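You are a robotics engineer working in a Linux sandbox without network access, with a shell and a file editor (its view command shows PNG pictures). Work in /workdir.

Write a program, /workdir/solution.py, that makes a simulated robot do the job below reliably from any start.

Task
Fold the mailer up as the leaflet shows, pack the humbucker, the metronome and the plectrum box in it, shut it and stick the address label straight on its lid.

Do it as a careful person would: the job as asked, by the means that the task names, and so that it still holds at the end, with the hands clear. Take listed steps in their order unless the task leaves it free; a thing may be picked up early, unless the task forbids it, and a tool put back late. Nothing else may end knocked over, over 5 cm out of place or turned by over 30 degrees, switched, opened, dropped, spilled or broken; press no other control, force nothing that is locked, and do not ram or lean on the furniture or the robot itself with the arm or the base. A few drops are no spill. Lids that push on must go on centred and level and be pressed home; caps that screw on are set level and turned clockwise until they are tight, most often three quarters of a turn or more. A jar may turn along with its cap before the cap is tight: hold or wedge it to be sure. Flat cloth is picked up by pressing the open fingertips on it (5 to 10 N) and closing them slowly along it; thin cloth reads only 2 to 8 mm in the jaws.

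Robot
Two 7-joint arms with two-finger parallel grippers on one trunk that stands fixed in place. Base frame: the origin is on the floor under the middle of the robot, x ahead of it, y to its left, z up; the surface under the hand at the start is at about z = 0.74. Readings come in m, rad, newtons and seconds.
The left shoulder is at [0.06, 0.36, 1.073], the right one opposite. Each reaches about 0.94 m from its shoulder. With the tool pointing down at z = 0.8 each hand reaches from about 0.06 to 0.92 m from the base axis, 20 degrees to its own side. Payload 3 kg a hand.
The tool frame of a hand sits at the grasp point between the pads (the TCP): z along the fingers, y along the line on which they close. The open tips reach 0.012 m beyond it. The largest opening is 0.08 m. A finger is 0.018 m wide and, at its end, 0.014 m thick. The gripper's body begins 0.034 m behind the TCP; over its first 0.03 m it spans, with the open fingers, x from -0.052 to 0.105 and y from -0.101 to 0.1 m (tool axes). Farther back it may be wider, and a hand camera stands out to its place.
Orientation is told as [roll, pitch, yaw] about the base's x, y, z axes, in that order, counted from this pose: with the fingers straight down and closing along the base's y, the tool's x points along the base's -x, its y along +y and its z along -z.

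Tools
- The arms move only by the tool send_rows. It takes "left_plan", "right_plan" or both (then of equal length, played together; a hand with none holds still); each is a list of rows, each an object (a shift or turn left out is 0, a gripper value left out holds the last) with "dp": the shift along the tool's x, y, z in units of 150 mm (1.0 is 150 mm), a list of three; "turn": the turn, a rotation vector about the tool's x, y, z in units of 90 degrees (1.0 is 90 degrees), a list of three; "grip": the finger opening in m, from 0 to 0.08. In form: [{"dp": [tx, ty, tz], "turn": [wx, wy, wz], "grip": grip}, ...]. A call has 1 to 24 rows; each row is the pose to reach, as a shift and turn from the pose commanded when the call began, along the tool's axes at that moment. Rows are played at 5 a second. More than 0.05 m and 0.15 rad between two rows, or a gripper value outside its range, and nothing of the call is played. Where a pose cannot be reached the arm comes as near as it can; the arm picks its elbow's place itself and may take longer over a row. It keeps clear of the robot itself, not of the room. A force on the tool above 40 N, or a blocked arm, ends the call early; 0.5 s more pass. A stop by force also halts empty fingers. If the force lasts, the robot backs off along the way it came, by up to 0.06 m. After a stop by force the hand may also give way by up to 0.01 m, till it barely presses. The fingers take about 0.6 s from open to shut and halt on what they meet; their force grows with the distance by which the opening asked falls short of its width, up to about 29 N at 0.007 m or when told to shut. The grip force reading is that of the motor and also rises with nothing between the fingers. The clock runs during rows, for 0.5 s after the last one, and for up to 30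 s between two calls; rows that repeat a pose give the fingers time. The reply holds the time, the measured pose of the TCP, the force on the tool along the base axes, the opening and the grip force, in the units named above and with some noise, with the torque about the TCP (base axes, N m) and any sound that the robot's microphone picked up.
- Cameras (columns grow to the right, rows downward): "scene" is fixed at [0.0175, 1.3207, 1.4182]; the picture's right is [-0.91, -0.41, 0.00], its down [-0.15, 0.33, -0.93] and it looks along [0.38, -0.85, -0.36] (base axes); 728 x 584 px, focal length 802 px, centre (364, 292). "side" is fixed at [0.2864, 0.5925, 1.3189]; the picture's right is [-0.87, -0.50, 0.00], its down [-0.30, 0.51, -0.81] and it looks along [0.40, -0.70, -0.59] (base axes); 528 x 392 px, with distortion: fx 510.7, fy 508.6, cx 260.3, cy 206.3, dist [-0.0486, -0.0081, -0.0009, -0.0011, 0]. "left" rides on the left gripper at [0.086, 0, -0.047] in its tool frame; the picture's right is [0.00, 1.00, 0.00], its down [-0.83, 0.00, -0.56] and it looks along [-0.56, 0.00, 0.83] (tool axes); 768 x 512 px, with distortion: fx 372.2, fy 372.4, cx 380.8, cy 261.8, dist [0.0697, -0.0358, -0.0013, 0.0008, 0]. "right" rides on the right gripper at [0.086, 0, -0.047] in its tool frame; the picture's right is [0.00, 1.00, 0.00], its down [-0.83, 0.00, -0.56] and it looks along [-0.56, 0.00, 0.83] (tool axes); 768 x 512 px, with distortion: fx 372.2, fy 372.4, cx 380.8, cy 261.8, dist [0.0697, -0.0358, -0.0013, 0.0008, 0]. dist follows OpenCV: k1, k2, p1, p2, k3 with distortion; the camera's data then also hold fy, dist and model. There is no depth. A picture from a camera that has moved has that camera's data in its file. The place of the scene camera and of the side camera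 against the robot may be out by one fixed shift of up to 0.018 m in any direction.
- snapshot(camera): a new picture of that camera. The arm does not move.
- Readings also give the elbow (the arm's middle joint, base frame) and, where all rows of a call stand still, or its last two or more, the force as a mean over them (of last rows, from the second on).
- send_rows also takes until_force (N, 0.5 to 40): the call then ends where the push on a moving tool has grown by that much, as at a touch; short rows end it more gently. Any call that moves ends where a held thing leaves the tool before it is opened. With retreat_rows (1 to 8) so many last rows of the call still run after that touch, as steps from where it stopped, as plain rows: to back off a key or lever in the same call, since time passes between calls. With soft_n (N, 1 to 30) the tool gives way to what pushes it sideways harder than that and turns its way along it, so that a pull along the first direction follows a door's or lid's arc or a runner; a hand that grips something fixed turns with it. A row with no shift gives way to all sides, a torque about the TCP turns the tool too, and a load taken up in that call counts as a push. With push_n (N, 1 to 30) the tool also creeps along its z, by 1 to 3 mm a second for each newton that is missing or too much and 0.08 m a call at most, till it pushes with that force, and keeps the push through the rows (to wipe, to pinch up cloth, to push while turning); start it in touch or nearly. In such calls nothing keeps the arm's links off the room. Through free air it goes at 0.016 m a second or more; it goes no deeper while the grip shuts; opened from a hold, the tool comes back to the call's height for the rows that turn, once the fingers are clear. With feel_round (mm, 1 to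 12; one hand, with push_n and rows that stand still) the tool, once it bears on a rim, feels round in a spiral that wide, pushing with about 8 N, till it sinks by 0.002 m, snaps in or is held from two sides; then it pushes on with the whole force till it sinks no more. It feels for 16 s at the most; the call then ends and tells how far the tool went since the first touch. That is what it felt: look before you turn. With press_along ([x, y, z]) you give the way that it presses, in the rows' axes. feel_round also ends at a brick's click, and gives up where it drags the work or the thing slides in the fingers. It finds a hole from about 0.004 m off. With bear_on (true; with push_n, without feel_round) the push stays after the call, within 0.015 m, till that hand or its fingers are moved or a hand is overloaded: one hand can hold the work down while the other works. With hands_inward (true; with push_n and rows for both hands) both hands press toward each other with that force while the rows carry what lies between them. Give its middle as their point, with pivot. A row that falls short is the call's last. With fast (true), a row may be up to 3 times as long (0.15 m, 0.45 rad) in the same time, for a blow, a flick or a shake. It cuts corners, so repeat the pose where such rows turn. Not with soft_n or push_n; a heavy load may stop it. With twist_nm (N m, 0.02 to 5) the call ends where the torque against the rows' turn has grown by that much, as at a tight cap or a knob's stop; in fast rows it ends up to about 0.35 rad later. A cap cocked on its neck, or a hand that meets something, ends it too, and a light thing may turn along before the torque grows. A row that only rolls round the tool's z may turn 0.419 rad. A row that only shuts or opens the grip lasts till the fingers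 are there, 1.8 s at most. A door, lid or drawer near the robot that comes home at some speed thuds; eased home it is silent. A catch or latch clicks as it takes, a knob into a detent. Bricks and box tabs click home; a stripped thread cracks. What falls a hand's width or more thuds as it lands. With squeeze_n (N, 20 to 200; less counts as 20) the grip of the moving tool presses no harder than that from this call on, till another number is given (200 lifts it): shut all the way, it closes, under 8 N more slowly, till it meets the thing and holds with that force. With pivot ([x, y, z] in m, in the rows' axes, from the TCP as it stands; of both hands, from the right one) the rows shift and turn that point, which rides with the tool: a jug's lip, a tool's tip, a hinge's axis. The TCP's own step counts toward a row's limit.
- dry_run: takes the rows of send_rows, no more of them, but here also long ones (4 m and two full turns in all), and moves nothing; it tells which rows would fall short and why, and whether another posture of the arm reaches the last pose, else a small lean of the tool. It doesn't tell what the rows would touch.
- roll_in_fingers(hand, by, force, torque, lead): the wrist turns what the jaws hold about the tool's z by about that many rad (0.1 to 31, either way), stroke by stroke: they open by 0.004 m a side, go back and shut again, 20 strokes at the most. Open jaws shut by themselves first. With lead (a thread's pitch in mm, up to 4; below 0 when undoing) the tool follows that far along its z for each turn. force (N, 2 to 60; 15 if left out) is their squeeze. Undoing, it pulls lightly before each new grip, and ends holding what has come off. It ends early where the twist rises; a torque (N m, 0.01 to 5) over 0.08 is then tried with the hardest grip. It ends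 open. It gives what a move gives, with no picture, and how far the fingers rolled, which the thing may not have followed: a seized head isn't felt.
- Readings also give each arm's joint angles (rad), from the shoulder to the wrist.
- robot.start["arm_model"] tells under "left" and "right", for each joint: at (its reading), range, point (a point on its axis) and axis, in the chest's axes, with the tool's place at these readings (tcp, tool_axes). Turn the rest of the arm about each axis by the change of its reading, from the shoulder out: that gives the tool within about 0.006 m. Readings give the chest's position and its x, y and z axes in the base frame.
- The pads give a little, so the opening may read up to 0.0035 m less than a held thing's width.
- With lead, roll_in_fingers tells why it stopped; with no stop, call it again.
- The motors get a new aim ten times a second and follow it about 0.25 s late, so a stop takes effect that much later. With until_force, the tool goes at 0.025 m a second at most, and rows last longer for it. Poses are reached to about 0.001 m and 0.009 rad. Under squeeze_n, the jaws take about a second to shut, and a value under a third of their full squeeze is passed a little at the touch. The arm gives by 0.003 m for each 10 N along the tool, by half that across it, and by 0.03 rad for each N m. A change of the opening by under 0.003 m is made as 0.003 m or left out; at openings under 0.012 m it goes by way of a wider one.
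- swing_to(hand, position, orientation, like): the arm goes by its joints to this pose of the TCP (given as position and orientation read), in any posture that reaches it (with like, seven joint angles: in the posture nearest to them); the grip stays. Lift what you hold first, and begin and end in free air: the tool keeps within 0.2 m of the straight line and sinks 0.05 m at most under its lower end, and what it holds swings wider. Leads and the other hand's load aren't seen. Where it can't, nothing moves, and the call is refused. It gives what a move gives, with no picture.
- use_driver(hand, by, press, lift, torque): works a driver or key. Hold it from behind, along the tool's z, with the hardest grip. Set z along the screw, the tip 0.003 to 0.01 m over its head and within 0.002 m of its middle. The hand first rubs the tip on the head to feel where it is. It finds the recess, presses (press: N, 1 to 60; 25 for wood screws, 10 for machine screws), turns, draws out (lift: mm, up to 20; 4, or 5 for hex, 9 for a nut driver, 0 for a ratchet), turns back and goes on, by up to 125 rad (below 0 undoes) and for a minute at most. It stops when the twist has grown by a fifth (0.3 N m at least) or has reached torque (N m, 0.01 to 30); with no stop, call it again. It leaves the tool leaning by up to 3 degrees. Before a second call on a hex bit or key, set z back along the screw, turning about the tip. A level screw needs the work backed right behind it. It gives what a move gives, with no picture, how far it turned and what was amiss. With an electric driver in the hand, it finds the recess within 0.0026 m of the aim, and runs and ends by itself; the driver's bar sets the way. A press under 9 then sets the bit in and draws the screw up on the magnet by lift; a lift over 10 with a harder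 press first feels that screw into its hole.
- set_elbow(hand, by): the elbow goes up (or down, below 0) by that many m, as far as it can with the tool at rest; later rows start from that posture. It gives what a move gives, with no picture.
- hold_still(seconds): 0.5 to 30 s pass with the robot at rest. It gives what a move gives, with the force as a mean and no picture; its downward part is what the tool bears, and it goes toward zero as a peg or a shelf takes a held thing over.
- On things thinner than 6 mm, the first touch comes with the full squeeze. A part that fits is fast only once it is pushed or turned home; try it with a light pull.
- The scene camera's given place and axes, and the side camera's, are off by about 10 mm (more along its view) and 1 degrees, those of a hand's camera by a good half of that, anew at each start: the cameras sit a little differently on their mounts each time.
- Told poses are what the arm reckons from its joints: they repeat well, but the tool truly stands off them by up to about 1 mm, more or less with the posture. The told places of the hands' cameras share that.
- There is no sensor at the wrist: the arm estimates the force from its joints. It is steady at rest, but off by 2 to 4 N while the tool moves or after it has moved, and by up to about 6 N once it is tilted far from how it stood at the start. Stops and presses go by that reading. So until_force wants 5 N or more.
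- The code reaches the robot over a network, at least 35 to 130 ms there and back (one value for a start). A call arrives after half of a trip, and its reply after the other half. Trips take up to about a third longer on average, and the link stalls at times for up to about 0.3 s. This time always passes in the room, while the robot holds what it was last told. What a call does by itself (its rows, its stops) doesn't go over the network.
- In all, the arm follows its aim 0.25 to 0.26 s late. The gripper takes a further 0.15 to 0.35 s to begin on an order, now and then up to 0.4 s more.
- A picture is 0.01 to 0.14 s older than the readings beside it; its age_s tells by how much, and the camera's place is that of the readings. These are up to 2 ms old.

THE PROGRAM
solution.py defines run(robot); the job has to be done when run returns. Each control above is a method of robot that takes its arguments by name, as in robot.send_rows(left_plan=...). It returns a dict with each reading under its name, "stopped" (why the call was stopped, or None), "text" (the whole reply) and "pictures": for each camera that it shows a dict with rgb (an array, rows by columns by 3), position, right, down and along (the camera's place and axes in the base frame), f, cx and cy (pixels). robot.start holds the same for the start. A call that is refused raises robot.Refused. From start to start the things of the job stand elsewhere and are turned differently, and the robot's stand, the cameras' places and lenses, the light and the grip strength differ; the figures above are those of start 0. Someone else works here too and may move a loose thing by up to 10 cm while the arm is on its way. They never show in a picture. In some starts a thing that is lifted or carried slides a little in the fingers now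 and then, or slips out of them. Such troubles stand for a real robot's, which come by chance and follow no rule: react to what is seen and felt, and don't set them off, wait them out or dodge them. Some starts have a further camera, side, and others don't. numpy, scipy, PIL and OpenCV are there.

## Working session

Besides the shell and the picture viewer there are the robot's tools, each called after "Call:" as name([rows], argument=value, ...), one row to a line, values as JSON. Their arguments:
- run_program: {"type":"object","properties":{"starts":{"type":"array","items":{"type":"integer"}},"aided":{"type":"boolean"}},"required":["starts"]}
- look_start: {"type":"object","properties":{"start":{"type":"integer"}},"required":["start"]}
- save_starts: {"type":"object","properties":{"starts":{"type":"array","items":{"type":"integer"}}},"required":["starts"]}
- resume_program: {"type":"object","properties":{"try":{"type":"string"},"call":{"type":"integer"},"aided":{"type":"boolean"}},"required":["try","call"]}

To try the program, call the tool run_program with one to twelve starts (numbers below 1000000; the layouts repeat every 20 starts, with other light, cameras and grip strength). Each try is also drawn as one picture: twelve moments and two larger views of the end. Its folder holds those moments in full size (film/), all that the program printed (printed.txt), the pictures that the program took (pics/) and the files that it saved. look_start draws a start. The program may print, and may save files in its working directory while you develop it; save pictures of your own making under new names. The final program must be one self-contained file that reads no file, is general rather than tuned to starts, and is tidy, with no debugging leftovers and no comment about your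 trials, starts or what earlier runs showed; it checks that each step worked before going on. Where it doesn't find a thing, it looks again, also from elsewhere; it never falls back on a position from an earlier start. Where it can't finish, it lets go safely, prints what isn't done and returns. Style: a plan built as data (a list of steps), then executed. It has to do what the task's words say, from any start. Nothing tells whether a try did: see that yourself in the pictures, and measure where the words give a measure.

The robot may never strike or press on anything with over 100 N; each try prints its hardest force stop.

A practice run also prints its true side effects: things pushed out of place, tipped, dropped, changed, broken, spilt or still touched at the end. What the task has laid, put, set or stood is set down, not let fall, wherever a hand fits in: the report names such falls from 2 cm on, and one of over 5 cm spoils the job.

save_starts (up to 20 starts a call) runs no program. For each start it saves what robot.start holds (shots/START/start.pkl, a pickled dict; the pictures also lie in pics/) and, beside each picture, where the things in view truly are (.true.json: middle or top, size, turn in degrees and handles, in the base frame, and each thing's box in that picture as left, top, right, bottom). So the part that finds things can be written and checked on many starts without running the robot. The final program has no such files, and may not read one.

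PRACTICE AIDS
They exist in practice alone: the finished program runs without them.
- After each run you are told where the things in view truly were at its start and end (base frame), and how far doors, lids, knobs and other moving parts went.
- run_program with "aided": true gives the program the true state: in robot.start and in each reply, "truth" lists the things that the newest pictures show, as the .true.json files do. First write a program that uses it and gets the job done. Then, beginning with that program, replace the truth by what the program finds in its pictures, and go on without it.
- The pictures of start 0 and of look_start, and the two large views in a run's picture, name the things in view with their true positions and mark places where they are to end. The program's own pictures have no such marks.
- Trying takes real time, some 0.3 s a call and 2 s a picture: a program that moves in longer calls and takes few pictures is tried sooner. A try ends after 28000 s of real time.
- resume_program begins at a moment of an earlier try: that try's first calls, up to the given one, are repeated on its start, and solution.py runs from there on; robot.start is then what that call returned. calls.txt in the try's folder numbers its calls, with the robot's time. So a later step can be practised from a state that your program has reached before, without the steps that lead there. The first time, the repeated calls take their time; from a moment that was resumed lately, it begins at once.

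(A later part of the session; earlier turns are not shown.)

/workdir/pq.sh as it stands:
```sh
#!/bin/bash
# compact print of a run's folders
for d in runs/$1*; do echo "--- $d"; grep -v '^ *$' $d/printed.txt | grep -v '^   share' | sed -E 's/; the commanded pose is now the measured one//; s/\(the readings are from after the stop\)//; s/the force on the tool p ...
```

Call:
run_program(starts=[107,118,115,100,104,106,108,112], aided=true)

```text
start 107: the program ran to its end; ended at 1340 s after 794 calls; force stops 2, the hardest at 40 N; side effects: none; picture: runs/075_start107/film.png
truly, at the start (base frame, m): mailer middle [0.446, -0.117, 0.741], turned -113.0 degrees; humbucker middle [0.549, 0.197, 0.75], turned 87.0 degrees; mailer inside top [0.449, -0.118, 0.743], turned -113.0 degrees; metronome middle [0.435, 0.356, 0.749], turned 5.0 degrees; plectrum box middle [0.611, 0.312, 0.749], turned -25.0 degrees; address label middle [0.581, -0.386, 0.816], turned -61.0 degrees; mailer back wall middle [0.518, -0.147, 0.741], turned to -0.0 degrees (shut 90.0, open 0.0); mailer lid middle [0.588, -0.177, 0.741], turned to -0.0 degrees (shut 90.0, open 0.0); mailer right back ear middle [0.471, -0.254, 0.741], turned to 0.0 degrees (shut 90.0, open 0.0); mailer right lid wing middle [0.547, -0.275, 0.741], turned to 0.0 degrees (shut 90.0, open 0.0); mailer tuck flap middle [0.655, -0.205, 0.741], turned to -0.0 degrees (shut 90.0, open 0.0); mailer right outer wall middle [0.397, -0.232, 0.741], turned to -0.0 degrees (shut 90.0, open 0.0); label feeder middle [0.628, -0.361, 0.777], turned -61.0 degrees; mailer right wall top middle [0.385, -0.259, 0.741], turned to -0.0 degrees (shut 90.0, open 0.0); mailer left lid wing middle [0.63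, -0.079, 0.741], turned to 0.0 degrees (shut 90.0, open 0.0); mailer left back ear middle [0.562, -0.038, 0.741], turned to 0.0 degrees (shut 90.0, open 0.0)
truly, at the end (base frame, m): mailer middle [0.505, 0.052, 0.741], turned -95.0 degrees; humbucker middle [0.505, 0.052, 0.753], turned 175.0 degrees; mailer inside top [0.509, 0.051, 0.743], turned -95.0 degrees; metronome middle [0.515, 0.11, 0.752], turned -9.0 degrees; plectrum box middle [0.503, -0.005, 0.752], turned -4.0 degrees; address label middle [0.505, 0.035, 0.794], turned -95.0 degrees; mailer right wall top middle [0.497, -0.043, 0.795], turned to 88.6 degrees (shut 90.0, open 0.0); mailer right outer wall middle [0.497, -0.047, 0.768], turned to 89.5 degrees (shut 90.0, open 0.0); mailer right lid wing middle [0.499, -0.033, 0.773], turned to 95.9 degrees (shut 90.0, open 0.0); mailer right inner wall middle [0.497, -0.039, 0.769], turned to 90.6 degrees (shut 90.0, open 0.0); mailer right back ear middle [0.526, -0.046, 0.766], turned to 89.4 degrees (shut 90.0, open 0.0); mailer lid middle [0.506, 0.052, 0.792], turned to 91.5 degrees (shut 90.0, open 0.0); power plug middle [0.537, 0.443, 0.745], turned 90.0 degrees; power plug middle [0.537, 0.401, 0.745], turned 90.0 degrees; patch plug middle [0.544, 0.487, 0.746], turned 90.0 degrees; mailer back wall middle [0.556, 0.047, 0.768], turned to 91.2 degrees (shut 90.0, open 0.0)
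truly, parts that move: mailer back wall turns from 90 (shut) to 0 (open) degrees: -0 at the start, -0.5 to 91.4 on the way, 91.2 at the end; mailer lid turns from 90 (shut) to 0 (open) degrees: -0 at the start, -0.2 to 91.5 on the way, 91.5 at the end; mailer right back ear turns from 90 (shut) to 0 (open) degrees: 0 at the start, -1 to 145.9 on the way, 89.4 at the end; mailer right lid wing turns from 90 (shut) to 0 (open) degrees: 0 at the start, -0.1 to 163.5 on the way, 95.9 at the end; mailer tuck flap turns from 90 (shut) to 0 (open) degrees: -0 at the start, -0.2 to 119.5 on the way, 88 at the end; mailer right outer wall turns from 90 (shut) to 0 (open) degrees: -0 at the start, -0 to 90.5 on the way, 89.5 at the end; mailer right wall top turns from 90 (shut) to 0 (open) degrees: -0 at the start, -0 to 99.4 on the way, 88.6 at the end; mailer left lid wing turns from 90 (shut) to 0 (open) degrees: 0 at the start, -2.6 to 162.4 on the way, 95 at the end

start 118: the program ran to its end; ended at 1078 s after 652 calls; force stops 2, the hardest at 40 N; side effects: none; picture: runs/075_start118/film.png
truly, at the start (base frame, m): mailer middle [0.435, 0.084, 0.741], turned -160.0 degrees; humbucker middle [0.349, 0.23, 0.75], turned -87.0 degrees; mailer inside top [0.437, 0.081, 0.743], turned -160.0 degrees; metronome middle [0.416, 0.315, 0.749], turned -84.0 degrees; plectrum box middle [0.304, 0.37, 0.749], turned 167.0 degrees; address label middle [0.423, -0.335, 0.816], turned -93.0 degrees; power plug middle [0.487, 0.451, 0.745], turned 90.0 degrees; power plug middle [0.487, 0.493, 0.745], turned 90.0 degrees; power lead middle [0.375, 0.472, 0.742]; patch plug middle [0.494, 0.537, 0.746], turned 90.0 degrees; mailer right lid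 wing middle [0.389, -0.098, 0.741], turned to 0.0 degrees (shut 90.0, open 0.0); mailer right back ear middle [0.351, -0.027, 0.741], turned to 0.0 degrees (shut 90.0, open 0.0); mailer lid middle [0.488, -0.061, 0.741], turned to -0.0 degrees (shut 90.0, open 0.0); mailer left front ear middle [0.52, 0.196, 0.741], turned to -0.0 degrees (shut 90.0, open 0.0); mailer back wall middle [0.462, 0.011, 0.741], turned to -0.0 degrees (shut 90.0, open 0.0); patch plug middle [0.494, 0.579, 0.746], turned 90.0 degrees
truly, at the end (base frame, m): mailer middle [0.514, 0.059, 0.741], turned -90.0 degrees; humbucker middle [0.511, 0.059, 0.753], turned -1.0 degrees; mailer inside top [0.518, 0.059, 0.743], turned -90.0 degrees; metronome middle [0.517, 0.119, 0.752], turned -1.0 degrees; plectrum box middle [0.511, 0.0, 0.752], turned -179.0 degrees; address label middle [0.423, -0.335, 0.816], turned -93.0 degrees; mailer left wall top middle [0.513, 0.154, 0.794], turned to 94.9 degrees (shut 90.0, open 0.0); mailer right wall top middle [0.514, -0.036, 0.795], turned to 88.0 degrees (shut 90.0, open 0.0); mailer left lid wing middle [0.511, 0.143, 0.786], turned to 98.0 degrees (shut 90.0, open 0.0); mailer right lid wing middle [0.511, -0.026, 0.786], turned to 95.3 degrees (shut 90.0, open 0.0); mailer left outer wall middle [0.513, 0.157, 0.768], turned to 89.5 degrees (shut 90.0, open 0.0); mailer right outer wall middle [0.514, -0.04, 0.768], turned to 89.5 degrees (shut 90.0, open 0.0); mailer left inner wall middle [0.513, 0.15, 0.768], turned to 84.3 degrees (shut 90.0, open 0.0); mailer right inner wall middle [0.514, -0.033, 0.769], turned to 91.3 degrees (shut 90.0, open 0.0); mailer left back ear middle [0.542, 0.154, 0.766], turned to 89.4 degrees (shut 90.0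, open 0.0); mailer left front ear middle [0.484, 0.154, 0.767], turned to 89.4 degrees (shut 90.0, open 0.0)
truly, parts that move: mailer right lid wing turns from 90 (shut) to 0 (open) degrees: 0 at the start, 0 to 161.6 on the way, 95.3 at the end; mailer right back ear turns from 90 (shut) to 0 (open) degrees: 0 at the start, -1 to 146.7 on the way, 89.4 at the end; mailer lid turns from 90 (shut) to 0 (open) degrees: -0 at the start, -0 to 78.2 on the way, 77.5 at the end; mailer left front ear turns from 90 (shut) to 0 (open) degrees: -0 at the start, -2.9 to 153.4 on the way, 89.4 at the end; mailer back wall turns from 90 (shut) to 0 (open) degrees: -0 at the start, -0.1 to 91.4 on the way, 90.9 at the end; mailer front wall turns from 90 (shut) to 0 (open) degrees: 0 at the start, -2.4 to 135.9 on the way, 89.7 at the end; mailer tuck flap turns from 90 (shut) to 0 (open) degrees: -0 at the start, -1.5 to 116.4 on the way, 99.4 at the end; mailer right outer wall turns from 90 (shut) to 0 (open) degrees: -0 at the start, -0 to 90.5 on the way, 89.5 at the end

start 115: the program ran to its end; ended at 1159 s after 708 calls; force stops 0; side effects: none; picture: runs/075_start115/film.png
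truly, at the start (base frame, m): mailer middle [0.452, -0.064, 0.741], turned 152.0 degrees; humbucker middle [0.451, 0.239, 0.75], turned 61.0 degrees; mailer inside top [0.45, -0.067, 0.743], turned 152.0 degrees; metronome middle [0.569, 0.291, 0.749], turned -45.0 degrees; plectrum box middle [0.353, 0.323, 0.749], turned 44.0 degrees; address label middle [0.421, -0.349, 0.816], turned -103.0 degrees; power plug middle [0.487, 0.451, 0.745], turned 90.0 degrees; mailer left back ear middle [0.519, -0.186, 0.741], turned to 0.0 degrees (shut 90.0, open 0.0); mailer left outer wall middle [0.562, -0.122, 0.741], turned to -0.0 degrees (shut 90.0, open 0.0); mailer left wall top middle [0.588, -0.136, 0.741], turned to -0.0 degrees (shut 90.0, open 0.0); power lead middle [0.375, 0.472, 0.742]; power plug middle [0.487, 0.493, 0.745], turned 90.0 degrees; mailer left inner wall middle [0.614, -0.15, 0.741], turned to 0.0 degrees (shut 90.0, open 0.0); mailer right front ear middle [0.384, 0.059, 0.741], turned to -0.0 degrees (shut 90.0, open 0.0); mailer left lid wing middle [0.473, -0.25, 0.741], turned to 0.0 degrees (shut 90.0, open 0.0); mailer back wall middle [0.415, -0.133, 0.741], turned to -0.0 degrees (shut 90.0, open 0.0)
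truly, at the end (base frame, m): mailer middle [0.486, 0.072, 0.741], turned -91.0 degrees; humbucker middle [0.484, 0.07, 0.753], turned 179.0 degrees; mailer inside top [0.49, 0.071, 0.743], turned -91.0 degrees; metronome middle [0.491, 0.13, 0.752], turned -2.0 degrees; plectrum box middle [0.488, 0.013, 0.752], turned 0.0 degrees; address label middle [0.485, 0.056, 0.794], turned -91.0 degrees; mailer right wall top middle [0.484, -0.024, 0.795], turned to 89.4 degrees (shut 90.0, open 0.0); mailer right outer wall middle [0.484, -0.027, 0.768], turned to 89.5 degrees (shut 90.0, open 0.0); mailer right lid wing middle [0.485, -0.013, 0.773], turned to 96.1 degrees (shut 90.0, open 0.0); mailer right inner wall middle [0.484, -0.02, 0.769], turned to 89.8 degrees (shut 90.0, open 0.0); mailer right front ear middle [0.454, -0.023, 0.767], turned to 89.4 degrees (shut 90.0, open 0.0); mailer right back ear middle [0.513, -0.024, 0.766], turned to 89.4 degrees (shut 90.0, open 0.0); mailer lid middle [0.486, 0.071, 0.792], turned to 91.5 degrees (shut 90.0, open 0.0); power plug middle [0.487, 0.451, 0.745], turned 90.0 degrees; power plug middle [0.487, 0.493, 0.745], turned 90.0 degrees; mailer front wall middle [0.434, 0.072, 0.768], turned to 89.3 degrees (shut 90.0, open 0.0)
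truly, parts that move: mailer left back ear turns from 90 (shut) to 0 (open) degrees: 0 at the start, -5.2 to 142.4 on the way, 89.4 at the end; mailer left outer wall turns from 90 (shut) to 0 (open) degrees: -0 at the start, -0.1 to 90.6 on the way, 89.5 at the end; mailer left wall top turns from 90 (shut) to 0 (open) degrees: -0 at the start, -0.4 to 95.4 on the way, 94.7 at the end; mailer left inner wall turns from 90 (shut) to 0 (open) degrees: 0 at the start, -0.2 to 109.4 on the way, 84.5 at the end; mailer right front ear turns from 90 (shut) to 0 (open) degrees: -0 at the start, -0.6 to 151.2 on the way, 89.4 at the end; mailer left lid wing turns from 90 (shut) to 0 (open) degrees: 0 at the start, -0.7 to 162.7 on the way, 95.9 at the end; mailer back wall turns from 90 (shut) to 0 (open) degrees: -0 at the start, -0 to 91.4 on the way, 91.1 at the end; mailer left front ear turns from 90 (shut) to 0 (open) degrees: -0 at the start, -1.6 to 156 on the way, 89.4 at the end

start 100: the program ran to its end; ended at 1114 s after 651 calls; force stops 0; side effects: none; picture: runs/075_start100/film.png
truly, at the start (base frame, m): mailer middle [0.604, -0.069, 0.741], turned -31.0 degrees; humbucker middle [0.671, 0.275, 0.75], turned 178.0 degrees; mailer inside top [0.606, -0.065, 0.743], turned -31.0 degrees; metronome middle [0.529, 0.202, 0.749], turned 23.0 degrees; plectrum box middle [0.819, 0.192, 0.749], turned 36.0 degrees; address label middle [0.628, -0.329, 0.816], turned -107.0 degrees; mailer left lid wing middle [0.592, 0.119, 0.741], turned to 0.0 degrees (shut 90.0, open 0.0); power lead middle [0.575, 0.472, 0.742]; mailer left back ear middle [0.542, 0.057, 0.741], turned to 0.0 degrees (shut 90.0, open 0.0); mailer front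 wall middle [0.564, -0.135, 0.741], turned to 0.0 degrees (shut 90.0, open 0.0); power plug middle [0.687, 0.451, 0.745], turned 90.0 degrees; mailer left inner wall middle [0.446, 0.025, 0.741], turned to -0.0 degrees (shut 90.0, open 0.0); mailer right front ear middle [0.666, -0.194, 0.741], turned to -0.0 degrees (shut 90.0, open 0.0); mailer left front ear middle [0.464, -0.075, 0.741], turned to -0.0 degrees (shut 90.0, open 0.0); mailer left wall top middle [0.471, 0.01, 0.741], turned to -0.0 degrees (shut 90.0, open 0.0); mailer tuck flap middle [0.72, 0.127, 0.741], turned to -0.0 degrees (shut 90.0, open 0.0)
truly, at the end (base frame, m): mailer middle [0.534, 0.063, 0.741], turned -91.0 degrees; humbucker middle [0.531, 0.063, 0.753], turned 179.0 degrees; mailer inside top [0.538, 0.063, 0.743], turned -91.0 degrees; metronome middle [0.542, 0.118, 0.752], turned -8.0 degrees; plectrum box middle [0.536, 0.005, 0.752], turned 4.0 degrees; address label middle [0.536, 0.046, 0.794], turned -90.0 degrees; mailer right wall top middle [0.533, -0.032, 0.795], turned to 89.8 degrees (shut 90.0, open 0.0); mailer right outer wall middle [0.533, -0.036, 0.768], turned to 89.5 degrees (shut 90.0, open 0.0); mailer right lid wing middle [0.534, -0.022, 0.773], turned to 96.0 degrees (shut 90.0, open 0.0); mailer right inner wall middle [0.533, -0.029, 0.769], turned to 89.4 degrees (shut 90.0, open 0.0); mailer right front ear middle [0.504, -0.032, 0.767], turned to 89.4 degrees (shut 90.0, open 0.0); mailer right back ear middle [0.562, -0.033, 0.766], turned to 89.4 degrees (shut 90.0, open 0.0); mailer lid middle [0.535, 0.063, 0.792], turned to 91.5 degrees (shut 90.0, open 0.0); power lead middle [0.575, 0.472, 0.742]; mailer back wall middle [0.585, 0.062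, 0.768], turned to 91.2 degrees (shut 90.0, open 0.0); mailer front wall middle [0.482, 0.064, 0.768], turned to 89.3 degrees (shut 90.0, open 0.0)
truly, parts that move: mailer left lid wing turns from 90 (shut) to 0 (open) degrees: 0 at the start, -0.6 to 163.6 on the way, 96.8 at the end; mailer left back ear turns from 90 (shut) to 0 (open) degrees: 0 at the start, -4.4 to 141.9 on the way, 89.4 at the end; mailer front wall turns from 90 (shut) to 0 (open) degrees: 0 at the start, -2.3 to 134.4 on the way, 89.3 at the end; mailer left inner wall turns from 90 (shut) to 0 (open) degrees: -0 at the start, -0.3 to 109.3 on the way, 84.4 at the end; mailer right front ear turns from 90 (shut) to 0 (open) degrees: -0 at the start, -0 to 150.1 on the way, 89.4 at the end; mailer left front ear turns from 90 (shut) to 0 (open) degrees: -0 at the start, -0.5 to 151.7 on the way, 89.4 at the end; mailer left wall top turns from 90 (shut) to 0 (open) degrees: -0 at the start, -0.4 to 95.5 on the way, 94.8 at the end; mailer tuck flap turns from 90 (shut) to 0 (open) degrees: -0 at the start, -1.5 to 114 on the way, 88 at the end

start 104: the program ran to its end; ended at 1197 s after 715 calls; force stops 0; side effects: none; picture: runs/075_start104/film.png
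truly, at the start (base frame, m): mailer middle [0.597, -0.07, 0.741], turned 40.0 degrees; humbucker middle [0.501, 0.316, 0.75], turned -64.0 degrees; mailer inside top [0.595, -0.067, 0.743], turned 40.0 degrees; metronome middle [0.687, 0.213, 0.749], turned -113.0 degrees; plectrum box middle [0.584, 0.261, 0.749], turned 143.0 degrees; address label middle [0.523, -0.366, 0.816], turned -119.0 degrees; mailer left front ear middle [0.556, -0.204, 0.741], turned to -0.0 degrees (shut 90.0, open 0.0); mailer left outer wall middle [0.501, -0.149, 0.741], turned to -0.0 degrees (shut 90.0, open 0.0); mailer left wall top middle [0.478, -0.168, 0.741], turned to -0.0 degrees (shut 90.0, open 0.0); mailer right lid wing middle [0.58, 0.117, 0.741], turned to 0.0 degrees (shut 90.0, open 0.0); mailer left inner wall middle [0.455, -0.187, 0.741], turned to 0.0 degrees (shut 90.0, open 0.0); mailer left back ear middle [0.458, -0.085, 0.741], turned to 0.0 degrees (shut 90.0, open 0.0); mailer front wall middle [0.647, -0.13, 0.741], turned to 0.0 degrees (shut 90.0, open 0.0); mailer tuck flap middle [0.452, 0.105, 0.741], turned to -0.0 degrees (shut 90.0, open 0.0); mailer right back ear middle [0.639, 0.064, 0.741], turned to 0.0 degrees (shut 90.0, open 0.0); mailer lid middle [0.499, 0.049, 0.741], turned to -0.0 degrees (shut 90.0, open 0.0)
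truly, at the end (base frame, m): mailer middle [0.514, 0.062, 0.741], turned -91.0 degrees; humbucker middle [0.514, 0.062, 0.753], turned -2.0 degrees; mailer inside top [0.518, 0.062, 0.743], turned -91.0 degrees; metronome middle [0.52, 0.12, 0.752], turned -6.0 degrees; plectrum box middle [0.514, 0.003, 0.752], turned 179.0 degrees; address label middle [0.514, 0.046, 0.794], turned -91.0 degrees; mailer right wall top middle [0.512, -0.033, 0.795], turned to 87.5 degrees (shut 90.0, open 0.0); mailer right outer wall middle [0.512, -0.036, 0.768], turned to 89.5 degrees (shut 90.0, open 0.0); mailer right lid wing middle [0.513, -0.023, 0.773], turned to 96.4 degrees (shut 90.0, open 0.0); mailer right inner wall middle [0.512, -0.029, 0.769], turned to 91.7 degrees (shut 90.0, open 0.0); mailer right front ear middle [0.483, -0.032, 0.767], turned to 89.4 degrees (shut 90.0, open 0.0); mailer right back ear middle [0.541, -0.033, 0.766], turned to 89.4 degrees (shut 90.0, open 0.0); mailer lid middle [0.514, 0.062, 0.792], turned to 91.5 degrees (shut 90.0, open 0.0); power lead middle [0.525, 0.422, 0.742]; mailer front wall middle [0.462, 0.063, 0.768], turned to 89.3 degrees (shut 90.0, open 0.0); mailer tuck flap middle [0.465, 0.063, 0.767], turned to 88.0 degrees (shut 90.0, open 0.0)
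truly, parts that move: mailer left front ear turns from 90 (shut) to 0 (open) degrees: -0 at the start, -0.4 to 148.6 on the way, 89.4 at the end; mailer left outer wall turns from 90 (shut) to 0 (open) degrees: -0 at the start, -0.1 to 90.5 on the way, 89.5 at the end; mailer left wall top turns from 90 (shut) to 0 (open) degrees: -0 at the start, -0.4 to 95.6 on the way, 94.5 at the end; mailer right lid wing turns from 90 (shut) to 0 (open) degrees: 0 at the start, 0 to 163.1 on the way, 96.4 at the end; mailer left inner wall turns from 90 (shut) to 0 (open) degrees: 0 at the start, -0.2 to 111.2 on the way, 84.7 at the end; mailer left back ear turns from 90 (shut) to 0 (open) degrees: 0 at the start, -5 to 140.2 on the way, 89.4 at the end; mailer front wall turns from 90 (shut) to 0 (open) degrees: 0 at the start, -2.5 to 134.4 on the way, 89.3 at the end; mailer tuck flap turns from 90 (shut) to 0 (open) degrees: -0 at the start, -0.7 to 114.5 on the way, 88 at the end

start 106: the program ran to its end; ended at 1126 s after 686 calls; force stops 0; side effects: none; picture: runs/075_start106/film.png
truly, at the start (base frame, m): mailer middle [0.57, 0.076, 0.741], turned 58.0 degrees; humbucker middle [0.42, 0.393, 0.75], turned -110.0 degrees; mailer inside top [0.567, 0.078, 0.743], turned 58.0 degrees; metronome middle [0.507, 0.339, 0.749], turned -128.0 degrees; plectrum box middle [0.61, 0.375, 0.749], turned 12.0 degrees; address label middle [0.483, -0.409, 0.816], turned -61.0 degrees; mailer left wall top middle [0.488, -0.055, 0.741], turned to -0.0 degrees (shut 90.0, open 0.0); mailer left inner wall middle [0.473, -0.08, 0.741], turned to 0.0 degrees (shut 90.0, open 0.0); mailer left outer wall middle [0.504, -0.03, 0.741], turned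 to -0.0 degrees (shut 90.0, open 0.0); mailer left back ear middle [0.443, 0.017, 0.741], turned to 0.0 degrees (shut 90.0, open 0.0); mailer left front ear middle [0.573, -0.064, 0.741], turned to -0.0 degrees (shut 90.0, open 0.0); mailer right lid wing middle [0.495, 0.248, 0.741], turned to 0.0 degrees (shut 90.0, open 0.0); power plug middle [0.587, 0.451, 0.745], turned 90.0 degrees; power lead middle [0.475, 0.472, 0.742]; mailer right back ear middle [0.568, 0.216, 0.741], turned to 0.0 degrees (shut 90.0, open 0.0); mailer left lid wing middle [0.383, 0.068, 0.741], turned to 0.0 degrees (shut 90.0, open 0.0)
truly, at the end (base frame, m): mailer middle [0.519, 0.062, 0.741], turned -89.0 degrees; humbucker middle [0.518, 0.061, 0.753], turned 2.0 degrees; mailer inside top [0.523, 0.062, 0.743], turned -89.0 degrees; metronome middle [0.522, 0.12, 0.752], turned 178.0 degrees; plectrum box middle [0.52, 0.005, 0.752], turned 4.0 degrees; address label middle [0.528, 0.045, 0.794], turned -87.0 degrees; mailer right wall top middle [0.521, -0.034, 0.795], turned to 89.5 degrees (shut 90.0, open 0.0); mailer right outer wall middle [0.521, -0.037, 0.768], turned to 89.5 degrees (shut 90.0, open 0.0); mailer right lid wing middle [0.522, -0.024, 0.773], turned to 95.4 degrees (shut 90.0, open 0.0); mailer right inner wall middle [0.521, -0.03, 0.769], turned to 89.7 degrees (shut 90.0, open 0.0); mailer right front ear middle [0.492, -0.034, 0.767], turned to 89.4 degrees (shut 90.0, open 0.0); mailer right back ear middle [0.55, -0.033, 0.766], turned to 89.4 degrees (shut 90.0, open 0.0); mailer lid middle [0.519, 0.062, 0.792], turned to 91.5 degrees (shut 90.0, open 0.0); power lead middle [0.475, 0.472, 0.742]; power plug middle [0.587, 0.451, 0.745], turned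 90.0 degrees; mailer front wall middle [0.467, 0.06, 0.768], turned to 89.3 degrees (shut 90.0, open 0.0)
truly, parts that move: mailer left wall top turns from 90 (shut) to 0 (open) degrees: -0 at the start, -0.4 to 95.8 on the way, 94.8 at the end; mailer left inner wall turns from 90 (shut) to 0 (open) degrees: 0 at the start, -0.1 to 112.3 on the way, 84.4 at the end; mailer left outer wall turns from 90 (shut) to 0 (open) degrees: -0 at the start, -0.3 to 90.6 on the way, 89.5 at the end; mailer left back ear turns from 90 (shut) to 0 (open) degrees: 0 at the start, -4.9 to 136.4 on the way, 89.4 at the end; mailer left front ear turns from 90 (shut) to 0 (open) degrees: -0 at the start, -1.1 to 155 on the way, 89.4 at the end; mailer right lid wing turns from 90 (shut) to 0 (open) degrees: 0 at the start, 0 to 161.4 on the way, 95.4 at the end; mailer right back ear turns from 90 (shut) to 0 (open) degrees: 0 at the start, -1 to 144.7 on the way, 89.4 at the end; mailer left lid wing turns from 90 (shut) to 0 (open) degrees: 0 at the start, 0 to 164.5 on the way, 96 at the end

start 108: the program ran to its end; ended at 1066 s after 666 calls; force stops 0; side effects: none; picture: runs/075_start108/film.png
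truly, at the start (base frame, m): mailer middle [0.582, -0.034, 0.741], turned -98.0 degrees; humbucker middle [0.574, 0.282, 0.75], turned -160.0 degrees; mailer inside top [0.586, -0.035, 0.743], turned -98.0 degrees; metronome middle [0.74, 0.198, 0.749], turned 95.0 degrees; plectrum box middle [0.475, 0.196, 0.749], turned -135.0 degrees; address label middle [0.494, -0.453, 0.816], turned -56.0 degrees; mailer right inner wall middle [0.555, -0.216, 0.741], turned to 0.0 degrees (shut 90.0, open 0.0); mailer right wall top middle [0.559, -0.188, 0.741], turned to -0.0 degrees (shut 90.0, open 0.0); mailer right outer wall middle [0.564, -0.158, 0.741], turned to -0.0 degrees (shut 90.0, open 0.0); mailer right back ear middle [0.641, -0.161, 0.741], turned to 0.0 degrees (shut 90.0, open 0.0); mailer right front ear middle [0.489, -0.139, 0.741], turned to -0.0 degrees (shut 90.0, open 0.0); label feeder middle [0.538, -0.424, 0.777], turned -56.0 degrees; mailer right lid wing middle [0.72, -0.162, 0.741], turned to 0.0 degrees (shut 90.0, open 0.0); power plug middle [0.637, 0.401, 0.745], turned 90.0 degrees; mailer back wall middle [0.659, -0.046, 0.741], turned to -0.0 degrees (shut 90.0, open 0.0); mailer front wall middle [0.505, -0.023, 0.741], turned to 0.0 degrees (shut 90.0, open 0.0)
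truly, at the end (base frame, m): mailer middle [0.52, 0.06, 0.741], turned -91.0 degrees; humbucker middle [0.52, 0.06, 0.753], turned 178.0 degrees; mailer inside top [0.524, 0.06, 0.743], turned -91.0 degrees; metronome middle [0.525, 0.118, 0.752], turned 177.0 degrees; plectrum box middle [0.521, 0.002, 0.752], turned -179.0 degrees; address label middle [0.536, 0.045, 0.795], turned -89.0 degrees; mailer right wall top middle [0.517, -0.035, 0.795], turned to 82.3 degrees (shut 90.0, open 0.0); mailer right outer wall middle [0.517, -0.038, 0.768], turned to 89.5 degrees (shut 90.0, open 0.0); mailer right inner wall middle [0.517, -0.031, 0.77], turned to 96.9 degrees (shut 90.0, open 0.0); mailer right lid wing middle [0.518, -0.025, 0.773], turned to 96.2 degrees (shut 90.0, open 0.0); mailer right front ear middle [0.488, -0.034, 0.767], turned to 89.4 degrees (shut 90.0, open 0.0); mailer right back ear middle [0.546, -0.036, 0.766], turned to 89.4 degrees (shut 90.0, open 0.0); mailer lid middle [0.52, 0.06, 0.792], turned to 91.5 degrees (shut 90.0, open 0.0); power lead middle [0.525, 0.422, 0.742]; patch lead middle [0.523, 0.509, 0.743]; mailer front wall middle [0.468, 0.061, 0.768], turned to 89.3 degrees (shut 90.0, open 0.0)
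truly, parts that move: mailer right inner wall turns from 90 (shut) to 0 (open) degrees: 0 at the start, -0.1 to 99 on the way, 96.9 at the end; mailer right wall top turns from 90 (shut) to 0 (open) degrees: -0 at the start, -0 to 99.4 on the way, 82.3 at the end; mailer right outer wall turns from 90 (shut) to 0 (open) degrees: -0 at the start, -0 to 90.5 on the way, 89.5 at the end; mailer right back ear turns from 90 (shut) to 0 (open) degrees: 0 at the start, -1 to 148.5 on the way, 89.4 at the end; mailer right front ear turns from 90 (shut) to 0 (open) degrees: -0 at the start, -0.1 to 153.6 on the way, 89.4 at the end; mailer right lid wing turns from 90 (shut) to 0 (open) degrees: 0 at the start, 0 to 163.2 on the way, 96.2 at the end; mailer back wall turns from 90 (shut) to 0 (open) degrees: -0 at the start, -1.2 to 91.4 on the way, 91.1 at the end; mailer front wall turns from 90 (shut) to 0 (open) degrees: 0 at the start, -3.7 to 135.2 on the way, 89.3 at the end

start 112: the program ran to its end; ended at 1052 s after 652 calls; force stops 0; side effects: none; picture: runs/075_start112/film.png
truly, at the start (base frame, m): mailer middle [0.44, -0.079, 0.741], turned -95.0 degrees; humbucker middle [0.542, 0.253, 0.75], turned -136.0 degrees; mailer inside top [0.444, -0.079, 0.743], turned -95.0 degrees; metronome middle [0.426, 0.338, 0.749], turned -162.0 degrees; plectrum box middle [0.648, 0.252, 0.749], turned 49.0 degrees; address label middle [0.587, -0.417, 0.816], turned -60.0 degrees; mailer right lid wing middle [0.586, -0.197, 0.741], turned to 0.0 degrees (shut 90.0, open 0.0); mailer right back ear middle [0.507, -0.202, 0.741], turned to 0.0 degrees (shut 90.0, open 0.0); mailer lid middle [0.594, -0.092, 0.741], turned to -0.0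 degrees (shut 90.0, open 0.0); mailer back wall middle [0.518, -0.085, 0.741], turned to -0.0 degrees (shut 90.0, open 0.0); mailer right outer wall middle [0.43, -0.204, 0.741], turned to -0.0 degrees (shut 90.0, open 0.0); mailer right wall top middle [0.428, -0.233, 0.741], turned to 0.0 degrees (shut 90.0, open 0.0); mailer right inner wall middle [0.425, -0.262, 0.741], turned to 0.0 degrees (shut 90.0, open 0.0); mailer tuck flap middle [0.667, -0.098, 0.741], turned to -0.0 degrees (shut 90.0, open 0.0); label feeder middle [0.633, -0.391, 0.777], turned -60.0 degrees; mailer right front ear middle [0.354, -0.19, 0.741], turned to -0.0 degrees (shut 90.0, open 0.0)
truly, at the end (base frame, m): mailer middle [0.516, 0.063, 0.741], turned -89.0 degrees; humbucker middle [0.517, 0.063, 0.753], turned 180.0 degrees; mailer inside top [0.52, 0.063, 0.743], turned -89.0 degrees; metronome middle [0.518, 0.129, 0.752], turned 180.0 degrees; plectrum box middle [0.521, 0.005, 0.752], turned 3.0 degrees; address label middle [0.517, 0.047, 0.794], turned -88.0 degrees; mailer right wall top middle [0.519, -0.032, 0.795], turned to 87.5 degrees (shut 90.0, open 0.0); mailer right outer wall middle [0.519, -0.036, 0.768], turned to 89.5 degrees (shut 90.0, open 0.0); mailer right lid wing middle [0.519, -0.022, 0.773], turned to 97.4 degrees (shut 90.0, open 0.0); mailer right inner wall middle [0.518, -0.028, 0.769], turned to 91.7 degrees (shut 90.0, open 0.0); mailer right front ear middle [0.489, -0.033, 0.767], turned to 89.4 degrees (shut 90.0, open 0.0); mailer right back ear middle [0.547, -0.031, 0.766], turned to 89.4 degrees (shut 90.0, open 0.0); mailer lid middle [0.517, 0.063, 0.792], turned to 91.5 degrees (shut 90.0, open 0.0); power lead middle [0.475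, 0.422, 0.742]; power plug middle [0.587, 0.443, 0.745], turned 90.0 degrees; mailer back wall middle [0.567, 0.064, 0.768], turned to 91.1 degrees (shut 90.0, open 0.0)
truly, parts that move: mailer right lid wing turns from 90 (shut) to 0 (open) degrees: 0 at the start, 0 to 164.9 on the way, 97.4 at the end; mailer right back ear turns from 90 (shut) to 0 (open) degrees: 0 at the start, -1 to 147.8 on the way, 89.4 at the end; mailer lid turns from 90 (shut) to 0 (open) degrees: -0 at the start, -0 to 91.5 on the way, 91.5 at the end; mailer back wall turns from 90 (shut) to 0 (open) degrees: -0 at the start, -0.1 to 91.4 on the way, 91.1 at the end; mailer right outer wall turns from 90 (shut) to 0 (open) degrees: -0 at the start, -0 to 90.5 on the way, 89.5 at the end; mailer right wall top turns from 90 (shut) to 0 (open) degrees: 0 at the start, 0 to 99.2 on the way, 87.5 at the end; mailer right inner wall turns from 90 (shut) to 0 (open) degrees: 0 at the start, 0 to 110.9 on the way, 91.7 at the end; mailer tuck flap turns from 90 (shut) to 0 (open) degrees: -0 at the start, -0.6 to 117.9 on the way, 88 at the end
```

```bash
cd /workdir; for k in 107 118; do ./pq.sh 075_start$k 190 | grep -v "^   humb"; done
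```

```text
--- runs/075_start107
== 0 find the things (call 0, t 0)
   mailer [ 446.1 -116.6 -112.9] err [0.1 0.4 0.1]  | 
   edge 300.5 {'front': array([375.5,  40. , -90. ]), 'left': array([460.,  10., -90.]), 'right': array([480., 120., -90.]), 'packing': array([500.,  60., -90.])} [array([ 2.8, -0.9,  0.4, -
== 1 make room (call 41, t 46)
   mailer [ 446.1 -116.6 -112.9] err [0.1 0.4 0.1]  | 
== 2 lay out the blank (call 109, t 152)
   mailer [377.   38.7 -90.3] err [ 1.   0.7 -0.3]  | 
== 3 raise the back wall (call 144, t 216)
   mailer [376.   41.  -88.6] err [0.  1.  0.4] bw25/24 | 
== 4 fold the front wall (call 164, t 250)
   mailer [378.8  40.3 -88.1] err [ 0.8  0.3 -0.1] f1/nan fw80/80 bw25/24 | 
== 5 fold the back wall (call 187, t 299)
   mailer [377.6  40.1 -88.3] err [ 0.6  0.1 -0.3] bw81/81 fw80/80 l9/9 | 
== 6 bring the mailer within reach (call 207, t 356)
   mailer [377.6  40.1 -88.3] err [ 0.6  0.1 -0.3] bw81/81 fw80/80 l9/9 | 
== 7 fold and lock the left end (call 207, t 356)
   [256] fold_end/lock_end/square_up: stopped in row 3 (left hand): 40 N 
Trouble while trying to fold and lock the left end: stopped in row 3 (left hand): 40 N 
   [325] fold_end/lock_end:  heard: click
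   mailer [460.8   9.9 -89.9] err [0.8 1.9 0.1] lwt90/81 liw90/98 bw88/88 fw94/90 l6/6 | 
== 8 fold and lock the right end (call 340, t 588)
   [378] fold_end/lock_end: stopped in row 4 (right hand): the held thing left the tool
   [386] fold_end/lock_end:  heard: click
   mailer [502.1  58.9 -90.2] err [ 1.1 -0.1 -0.2] lwt90/80 liw90/99 bw90/89 fw93/90 l5/6 | 
== 9 pack the metronome (call 407, t 701)
   mailer [503.6  59.7 -91. ] err [ 0.6 -0.3 -0. ] l6/6 lwt90/80 liw90/99 bw89/89 fw93/90 | 
== 10 pack the plectrum box (call 441, t 753)
   mailer [505.8  58.8 -90. ] err [ 0.8 -0.2 -0. ] l6/6 lwt90/80 liw90/99 bw89/89 fw93/90 | 
== 11 pack the humbucker (call 473, t 803)
   mailer [511.9  58.2 -89.1] err [ 0.9  0.2 -0.1] l6/6 lwt90/80 liw90/99 bw89/89 fw93/90 | 
== 12 fold the lid's left wing (call 514, t 864)
   mailer [512.8  57.3 -89. ] err [0.8 0.3 0. ] l5/6 llw94/96 lwt90/80 liw90/99 bw90/89 fw93/90 | 
== 13 fold the lid's right wing (call 544, t 923)
   mailer [513.2  57.  -89. ] err [ 1.2  0.  -0. ] l5/6 rlw97/96 llw94/96 lwt90/80 liw90/99 bw90/89 fw93/90 | 
== 14 crease the tuck flap (call 574, t 977)
   mailer [513.3  56.6 -89. ] err [1.3 0.6 0. ] l5/6 tf27/26 rlw97/96 llw95/96 lwt90/80 liw90/99 bw90/89 fw93/90 | 
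== 15 fold the tuck flap (call 600, t 1024)
   mailer [513.1  56.2 -88.9] err [1.1 0.2 0.1] l5/6 tf49/47 rlw97/96 llw95/96 lwt90/80 liw90/99 bw90/89 fw93/90 | 
== 16 shut the lid (call 625, t 1066)
   [644] shut_lid: stopped in row 1 (right hand): the held thing left the tool
   [646] shut_lid: stopped in row 1 (right hand): the held thing left the tool
   [648] shut_lid: stopped in row 1 (right hand): the held thing left the tool
   mailer [502.5  49.6 -94. ] err [ 0.5 -0.4  0. ] l86/91 tf88/89 rlw90/96 llw90/95 lwt90/79 liw90/100 bw91/91 fw90/90 | 
== 17 lay the label on the lid (call 704, t 1200)
   [713] stick_label/peel_label: stopped in row 15 (right hand): 40 N 
Trouble while trying to lay the label on the lid: stopped in row 15 (right hand): 40 N 
   label on lid None {'centre': [0.581, -0.386, 0.815], 'yaw': -61.0, 'tilt': 0, 'foot_top_z': [0.815, 0.816]}
   label in hand [502.4  32.9 -94. ] meant [501.3  32.7 -94. ]
   true label {'centre': [0.502, 0.033, 0.804], 'yaw': -94.0, 'tilt': 2, 'foot_top_z': [0.793, 0.814]}
   label on lid [504.1  34.7 -95. ] {'centre': [0.504, 0.035, 0.794], 'yaw': -95.0, 'tilt': 3, 'foot_top_z': [0.792, 0.796]}
   mailer [502.5  49.6 -94. ] err [-2.5 -1.4  1. ] l86/91 tf88/88 rlw90/96 llw90/95 lwt90/79 liw90/100 bw91/91 fw90/89 | 
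== 18 press the label on straight (call 759, t 1297)
   label on lid [504.1  34.7 -95. ] {'centre': [0.504, 0.035, 0.794], 'yaw': -95.0, 'tilt': 3, 'foot_top_z': [0.792, 0.796]}
   label on lid [504.5  34.8 -94.9] {'centre': [0.505, 0.035, 0.794], 'yaw': -95.0, 'tilt': 3, 'foot_top_z': [0.792, 0.796]}
   mailer [502.5  49.6 -94. ] err [-2.5 -2.4  1. ] l86/92 tf88/88 rlw90/96 llw90/95 lwt90/79 liw90/100 bw91/91 fw90/89 | 
The mailer is packed, shut and labelled.
--- runs/075_start118
== 0 find the things (call 0, t 0)
   mailer [ 435.1   84.1 -160.1] err [ 0.1  0.1 -0.1]  | 
   edge 249.5 {'front': array([324.5,  40. , -90. ]), 'left': array([480.,  10., -90.]), 'right': array([485., 115., -90.]), 'packing': array([510.,  60., -90.])} [array([ 0.1, -0.4, -6.8, -
== 1 make room (call 41, t 44)
   mailer [ 435.1   84.1 -160.1] err [ 0.1  0.1 -0.1]  | 
== 2 lay out the blank (call 75, t 89)
   mailer [326.9  39.8 -89.2] err [-0.1 -0.2 -0.2]  | 
== 3 raise the back wall (call 111, t 155)
   mailer [322.3  40.6 -87.9] err [-0.7 -0.4  0.1] bw24/24 | 
== 4 fold the front wall (call 131, t 187)
   mailer [326.1  40.2 -87.5] err [-3.9 -0.8  0.5] f23/nan fw81/80 bw24/23 | 
== 5 fold the back wall (call 154, t 235)
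   mailer [325.6  39.7 -88. ] err [-0.4 -0.3 -0. ] bw82/82 fw81/80 l9/9 | 
== 6 bring the mailer within reach (call 177, t 297)
   mailer [401.9  39.2 -89.8] err [-0.1 -0.8  0.2] bw79/78 fw81/80 l7/8 | 
== 7 fold and lock the left end (call 190, t 316)
   [248] fold_end/lock_end:  heard: click
   mailer [480.1  10.9 -89.9] err [0.1 0.9 0.1] bw89/88 fw94/90 l5/6 | 
== 8 fold and lock the right end (call 263, t 447)
   [308] fold_end/lock_end:  heard: click
   mailer [510.   59.2 -90.1] err [-0.  -0.8 -0.1] bw90/89 fw93/90 l5/6 | 
== 9 pack the metronome (call 324, t 552)
   mailer [510.4  59.3 -90.4] err [-0.6 -0.7 -0.4] l5/6 bw90/89 fw94/90 | 
== 10 pack the plectrum box (call 358, t 599)
   mailer [515.9  56.9 -87.3] err [-0.1 -1.1 -0.3] l5/6 bw89/89 fw94/90 | 
== 11 pack the humbucker (call 388, t 644)
   mailer [519.5  56.9 -87.1] err [-0.5 -1.1 -0.1] l5/6 bw89/89 fw94/90 | 
== 12 fold the lid's left wing (call 421, t 691)
   mailer [519.4  56.2 -87.2] err [-0.6 -0.8 -0.2] l4/6 llw95/97 bw90/89 fw94/90 | 
== 13 fold the lid's right wing (call 451, t 747)
   mailer [519.8  56.2 -87.1] err [-0.2 -0.8 -0.1] l4/6 rlw93/96 llw95/97 bw90/89 fw94/90 | 
== 14 crease the tuck flap (call 481, t 800)
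   mailer [520.1  56.6 -87.1] err [ 0.1 -0.4 -0.1] l5/6 tf26/26 rlw93/96 llw96/97 bw89/89 fw93/90 liw90/84 | 
== 15 fold the tuck flap (call 507, t 846)
   mailer [520.   56.8 -87.2] err [ 0.  -1.2 -0.2] l5/6 tf48/48 rlw93/95 llw96/97 bw90/89 fw94/90 liw90/84 | 
== 16 shut the lid (call 532, t 885)
   [588] shut_lid: stopped in row 2 (right hand): 40 N 
Trouble while trying to shut the lid: stopped in row 2 (right hand): 40 N 
   [630] shut_lid: stopped in row 1 (right hand): 40 N 
Trouble while trying to shut the lid: stopped in row 1 (right hand): 40 N 
   mailer [513.7  57.7 -89.7] err [-0.3 -1.3  0.3] l78/78 tf91/99 rlw90/95 llw90/98 bw91/91 fw90/90 liw90/84 | 
Not done: shut the lid, lay the label on the lid, press the label on straight
```

```bash
cd /workdir; for k in 115 100 104 106 108 112; do echo "-- $k"; grep -E "Trouble|share|label in hand|label on lid|true label|\[[0-9]+\]" runs/075_start$k/printed.txt | grep -v "left the tool\|click" | cut -c1-200; done; grep -h -A1 "== 5 " runs/075_start*/printed.txt | grep mailer | cut -c1-120
```

```text
-- 115
   [166] fold_front_wall: stopped in row 6 (right hand): the arm was blocked (arm near the robot's body); the commanded pose is now the measured one
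Trouble while trying to fold the front wall: stopped in row 6 (right hand): the arm was blocked (arm near the robot's body); the commanded pose is now the measured one
   [170] back_off:  right hand out of reach, approached as far as the arm can: row 4 (row 4: the arm would meet the robot's body; short by 0.014 m and 0.0 rad)
   share 0.84
   share 0.84
   share 0.84
   share 0.84
   share 0.83
   share 0.83
   share 0.77
   share 0.74
   share 0.76
   share 0.80
   share 0.80
   share 0.81
   share 0.78
   share 0.79
   share 0.78
   share 0.82
   share 0.81
   share 0.83
   share 0.76
   share 0.77
   share 0.78
   share 0.84
   share 0.84
   share 0.83
   share 0.85
   share 0.84
   share 0.84
   share 0.80
   share 0.80
   share 0.77
   label in hand [481.4  53.3 -90.7] meant [481.6  53.  -90.7]
   true label {'centre': [0.482, 0.054, 0.803], 'yaw': -90.0, 'tilt': 3, 'foot_top_z': [0.792, 0.814]}
   label on lid [483.7  55.5 -90.7] {'centre': [0.485, 0.055, 0.794], 'yaw': -91.0, 'tilt': 3, 'foot_top_z': [0.792, 0.796]}
   label on lid [483.6  55.5 -90.6] {'centre': [0.485, 0.055, 0.794], 'yaw': -91.0, 'tilt': 3, 'foot_top_z': [0.792, 0.796]}
   label on lid [483.9  55.6 -90.6] {'centre': [0.485, 0.056, 0.794], 'yaw': -91.0, 'tilt': 3, 'foot_top_z': [0.792, 0.796]}
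-- 100
   share 0.86
   share 0.86
   share 0.86
   share 0.80
   share 0.81
   share 0.84
   share 0.80
   share 0.81
   share 0.81
   label in hand [534.5  42.1 -89.6] meant [532.   42.6 -89.8]
   true label {'centre': [0.534, 0.044, 0.804], 'yaw': -89.0, 'tilt': 3, 'foot_top_z': [0.793, 0.816]}
   label on lid [533.7  44.3 -90.5] {'centre': [0.535, 0.045, 0.794], 'yaw': -91.0, 'tilt': 3, 'foot_top_z': [0.792, 0.796]}
   label on lid [533.7  44.3 -90.5] {'centre': [0.535, 0.045, 0.794], 'yaw': -91.0, 'tilt': 3, 'foot_top_z': [0.792, 0.796]}
   label on lid [534.8  45.  -90.3] {'centre': [0.536, 0.046, 0.794], 'yaw': -90.0, 'tilt': 3, 'foot_top_z': [0.792, 0.796]}
-- 104
   share 0.85
   share 0.85
   share 0.85
   share 0.77
   share 0.77
   share 0.76
   share 0.83
   share 0.83
   share 0.83
   share 0.74
   share 0.75
   share 0.75
   share 0.84
   share 0.84
   share 0.85
   share 0.76
   share 0.76
   share 0.76
   share 0.85
   share 0.85
   share 0.86
   share 0.79
   share 0.79
   share 0.77
   share 0.76
   share 0.78
   share 0.74
   label in hand [509.5  44.1 -91.6] meant [510.2  44.6 -91.4]
   true label {'centre': [0.511, 0.045, 0.803], 'yaw': -91.0, 'tilt': 2, 'foot_top_z': [0.793, 0.814]}
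   label on lid [513.1  45.6 -91.1] {'centre': [0.514, 0.046, 0.794], 'yaw': -91.0, 'tilt': 3, 'foot_top_z': [0.792, 0.796]}
   label on lid [513.1  45.6 -91.1] {'centre': [0.514, 0.046, 0.794], 'yaw': -91.0, 'tilt': 3, 'foot_top_z': [0.792, 0.796]}
   label on lid [513.4  45.8 -91.1] {'centre': [0.514, 0.046, 0.794], 'yaw': -91.0, 'tilt': 3, 'foot_top_z': [0.792, 0.796]}
-- 106
   share 0.79
   share 0.79
   share 0.78
   share 0.83
   share 0.83
   share 0.83
   share 0.84
   share 0.84
   share 0.83
   share 0.78
   share 0.77
   share 0.78
   share 0.79
   share 0.79
   share 0.79
   share 0.85
   share 0.84
   share 0.85
   share 0.81
   share 0.81
   share 0.81
   share 0.82
   share 0.82
   share 0.79
   share 0.83
   share 0.83
   share 0.86
   share 0.80
   share 0.79
   share 0.80
   label in hand [514.1  38.8 -88.3] meant [515.7  41.9 -89.3]
   true label {'centre': [0.515, 0.042, 0.805], 'yaw': -89.0, 'tilt': 3, 'foot_top_z': [0.793, 0.817]}
   label on lid [524.6  44.5 -87.7] {'centre': [0.527, 0.044, 0.794], 'yaw': -88.0, 'tilt': 3, 'foot_top_z': [0.793, 0.796]}
   label on lid [524.6  44.5 -87.7] {'centre': [0.527, 0.044, 0.794], 'yaw': -88.0, 'tilt': 3, 'foot_top_z': [0.793, 0.796]}
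   label on lid [525.2  45.1 -87.6] {'centre': [0.528, 0.045, 0.794], 'yaw': -87.0, 'tilt': 3, 'foot_top_z': [0.793, 0.796]}
-- 108
   share 0.82
   share 0.85
   label in hand [516.9  39.2 -90.1] meant [516.8  43.1 -91.7]
   true label {'centre': [0.516, 0.043, 0.807], 'yaw': -91.0, 'tilt': 3, 'foot_top_z': [0.794, 0.819]}
   label on lid [534.5  45.6 -88.8] {'centre': [0.535, 0.045, 0.795], 'yaw': -89.0, 'tilt': 3, 'foot_top_z': [0.793, 0.797]}
   label on lid [534.4  45.6 -88.8] {'centre': [0.535, 0.045, 0.795], 'yaw': -89.0, 'tilt': 3, 'foot_top_z': [0.793, 0.797]}
   label on lid [535.1  45.7 -88.6] {'centre': [0.536, 0.045, 0.795], 'yaw': -89.0, 'tilt': 3, 'foot_top_z': [0.793, 0.796]}
-- 112
   share 0.85
   label in hand [519.9  42.7 -86.6] meant [517.6  43.8 -88.9]
   true label {'centre': [0.518, 0.046, 0.806], 'yaw': -88.0, 'tilt': 6, 'foot_top_z': [0.793, 0.819]}
   label on lid [515.5  45.3 -88. ] {'centre': [0.516, 0.046, 0.794], 'yaw': -88.0, 'tilt': 2, 'foot_top_z': [0.793, 0.796]}
   label on lid [515.5  45.3 -88. ] {'centre': [0.516, 0.046, 0.794], 'yaw': -88.0, 'tilt': 2, 'foot_top_z': [0.793, 0.796]}
   label on lid [516.1  45.6 -88. ] {'centre': [0.517, 0.047, 0.794], 'yaw': -88.0, 'tilt': 3, 'foot_top_z': [0.792, 0.796]}
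   mailer [526.1  38.4 -89.9] err [ 0.1 -0.6  0.1] bw82/81 fw80/79 l9/10 | 
   mailer [475.9  40.  -89.5] err [-0.1  0.  -0.5] bw82/33 fw80/79 l8/9 | 
   mailer [422.1  40.3 -90.5] err [ 0.1  0.3 -0.5] bw82/82 fw80/80 l9/9 | 
   mailer [377.6  40.1 -88.3] err [ 0.6  0.1 -0.3] bw81/81 fw80/80 l9/9 | 
   mailer [478.5  42.  -89.1] err [ 0.5  0.  -0.1] bw82/40 fw80/80 l8/9 | 
   mailer [426.2  38.  -90.4] err [ 0.2  0.  -0.4] bw82/33 fw82/80 l9/9 | 
   mailer [322.8  39.  271.1] err [ -0.2  -0.  360.1] bw82/82 fw79/80 l9/9 | 
   mailer [325.6  39.7 -88. ] err [-0.4 -0.3 -0. ] bw82/82 fw81/80 l9/9 | 
```

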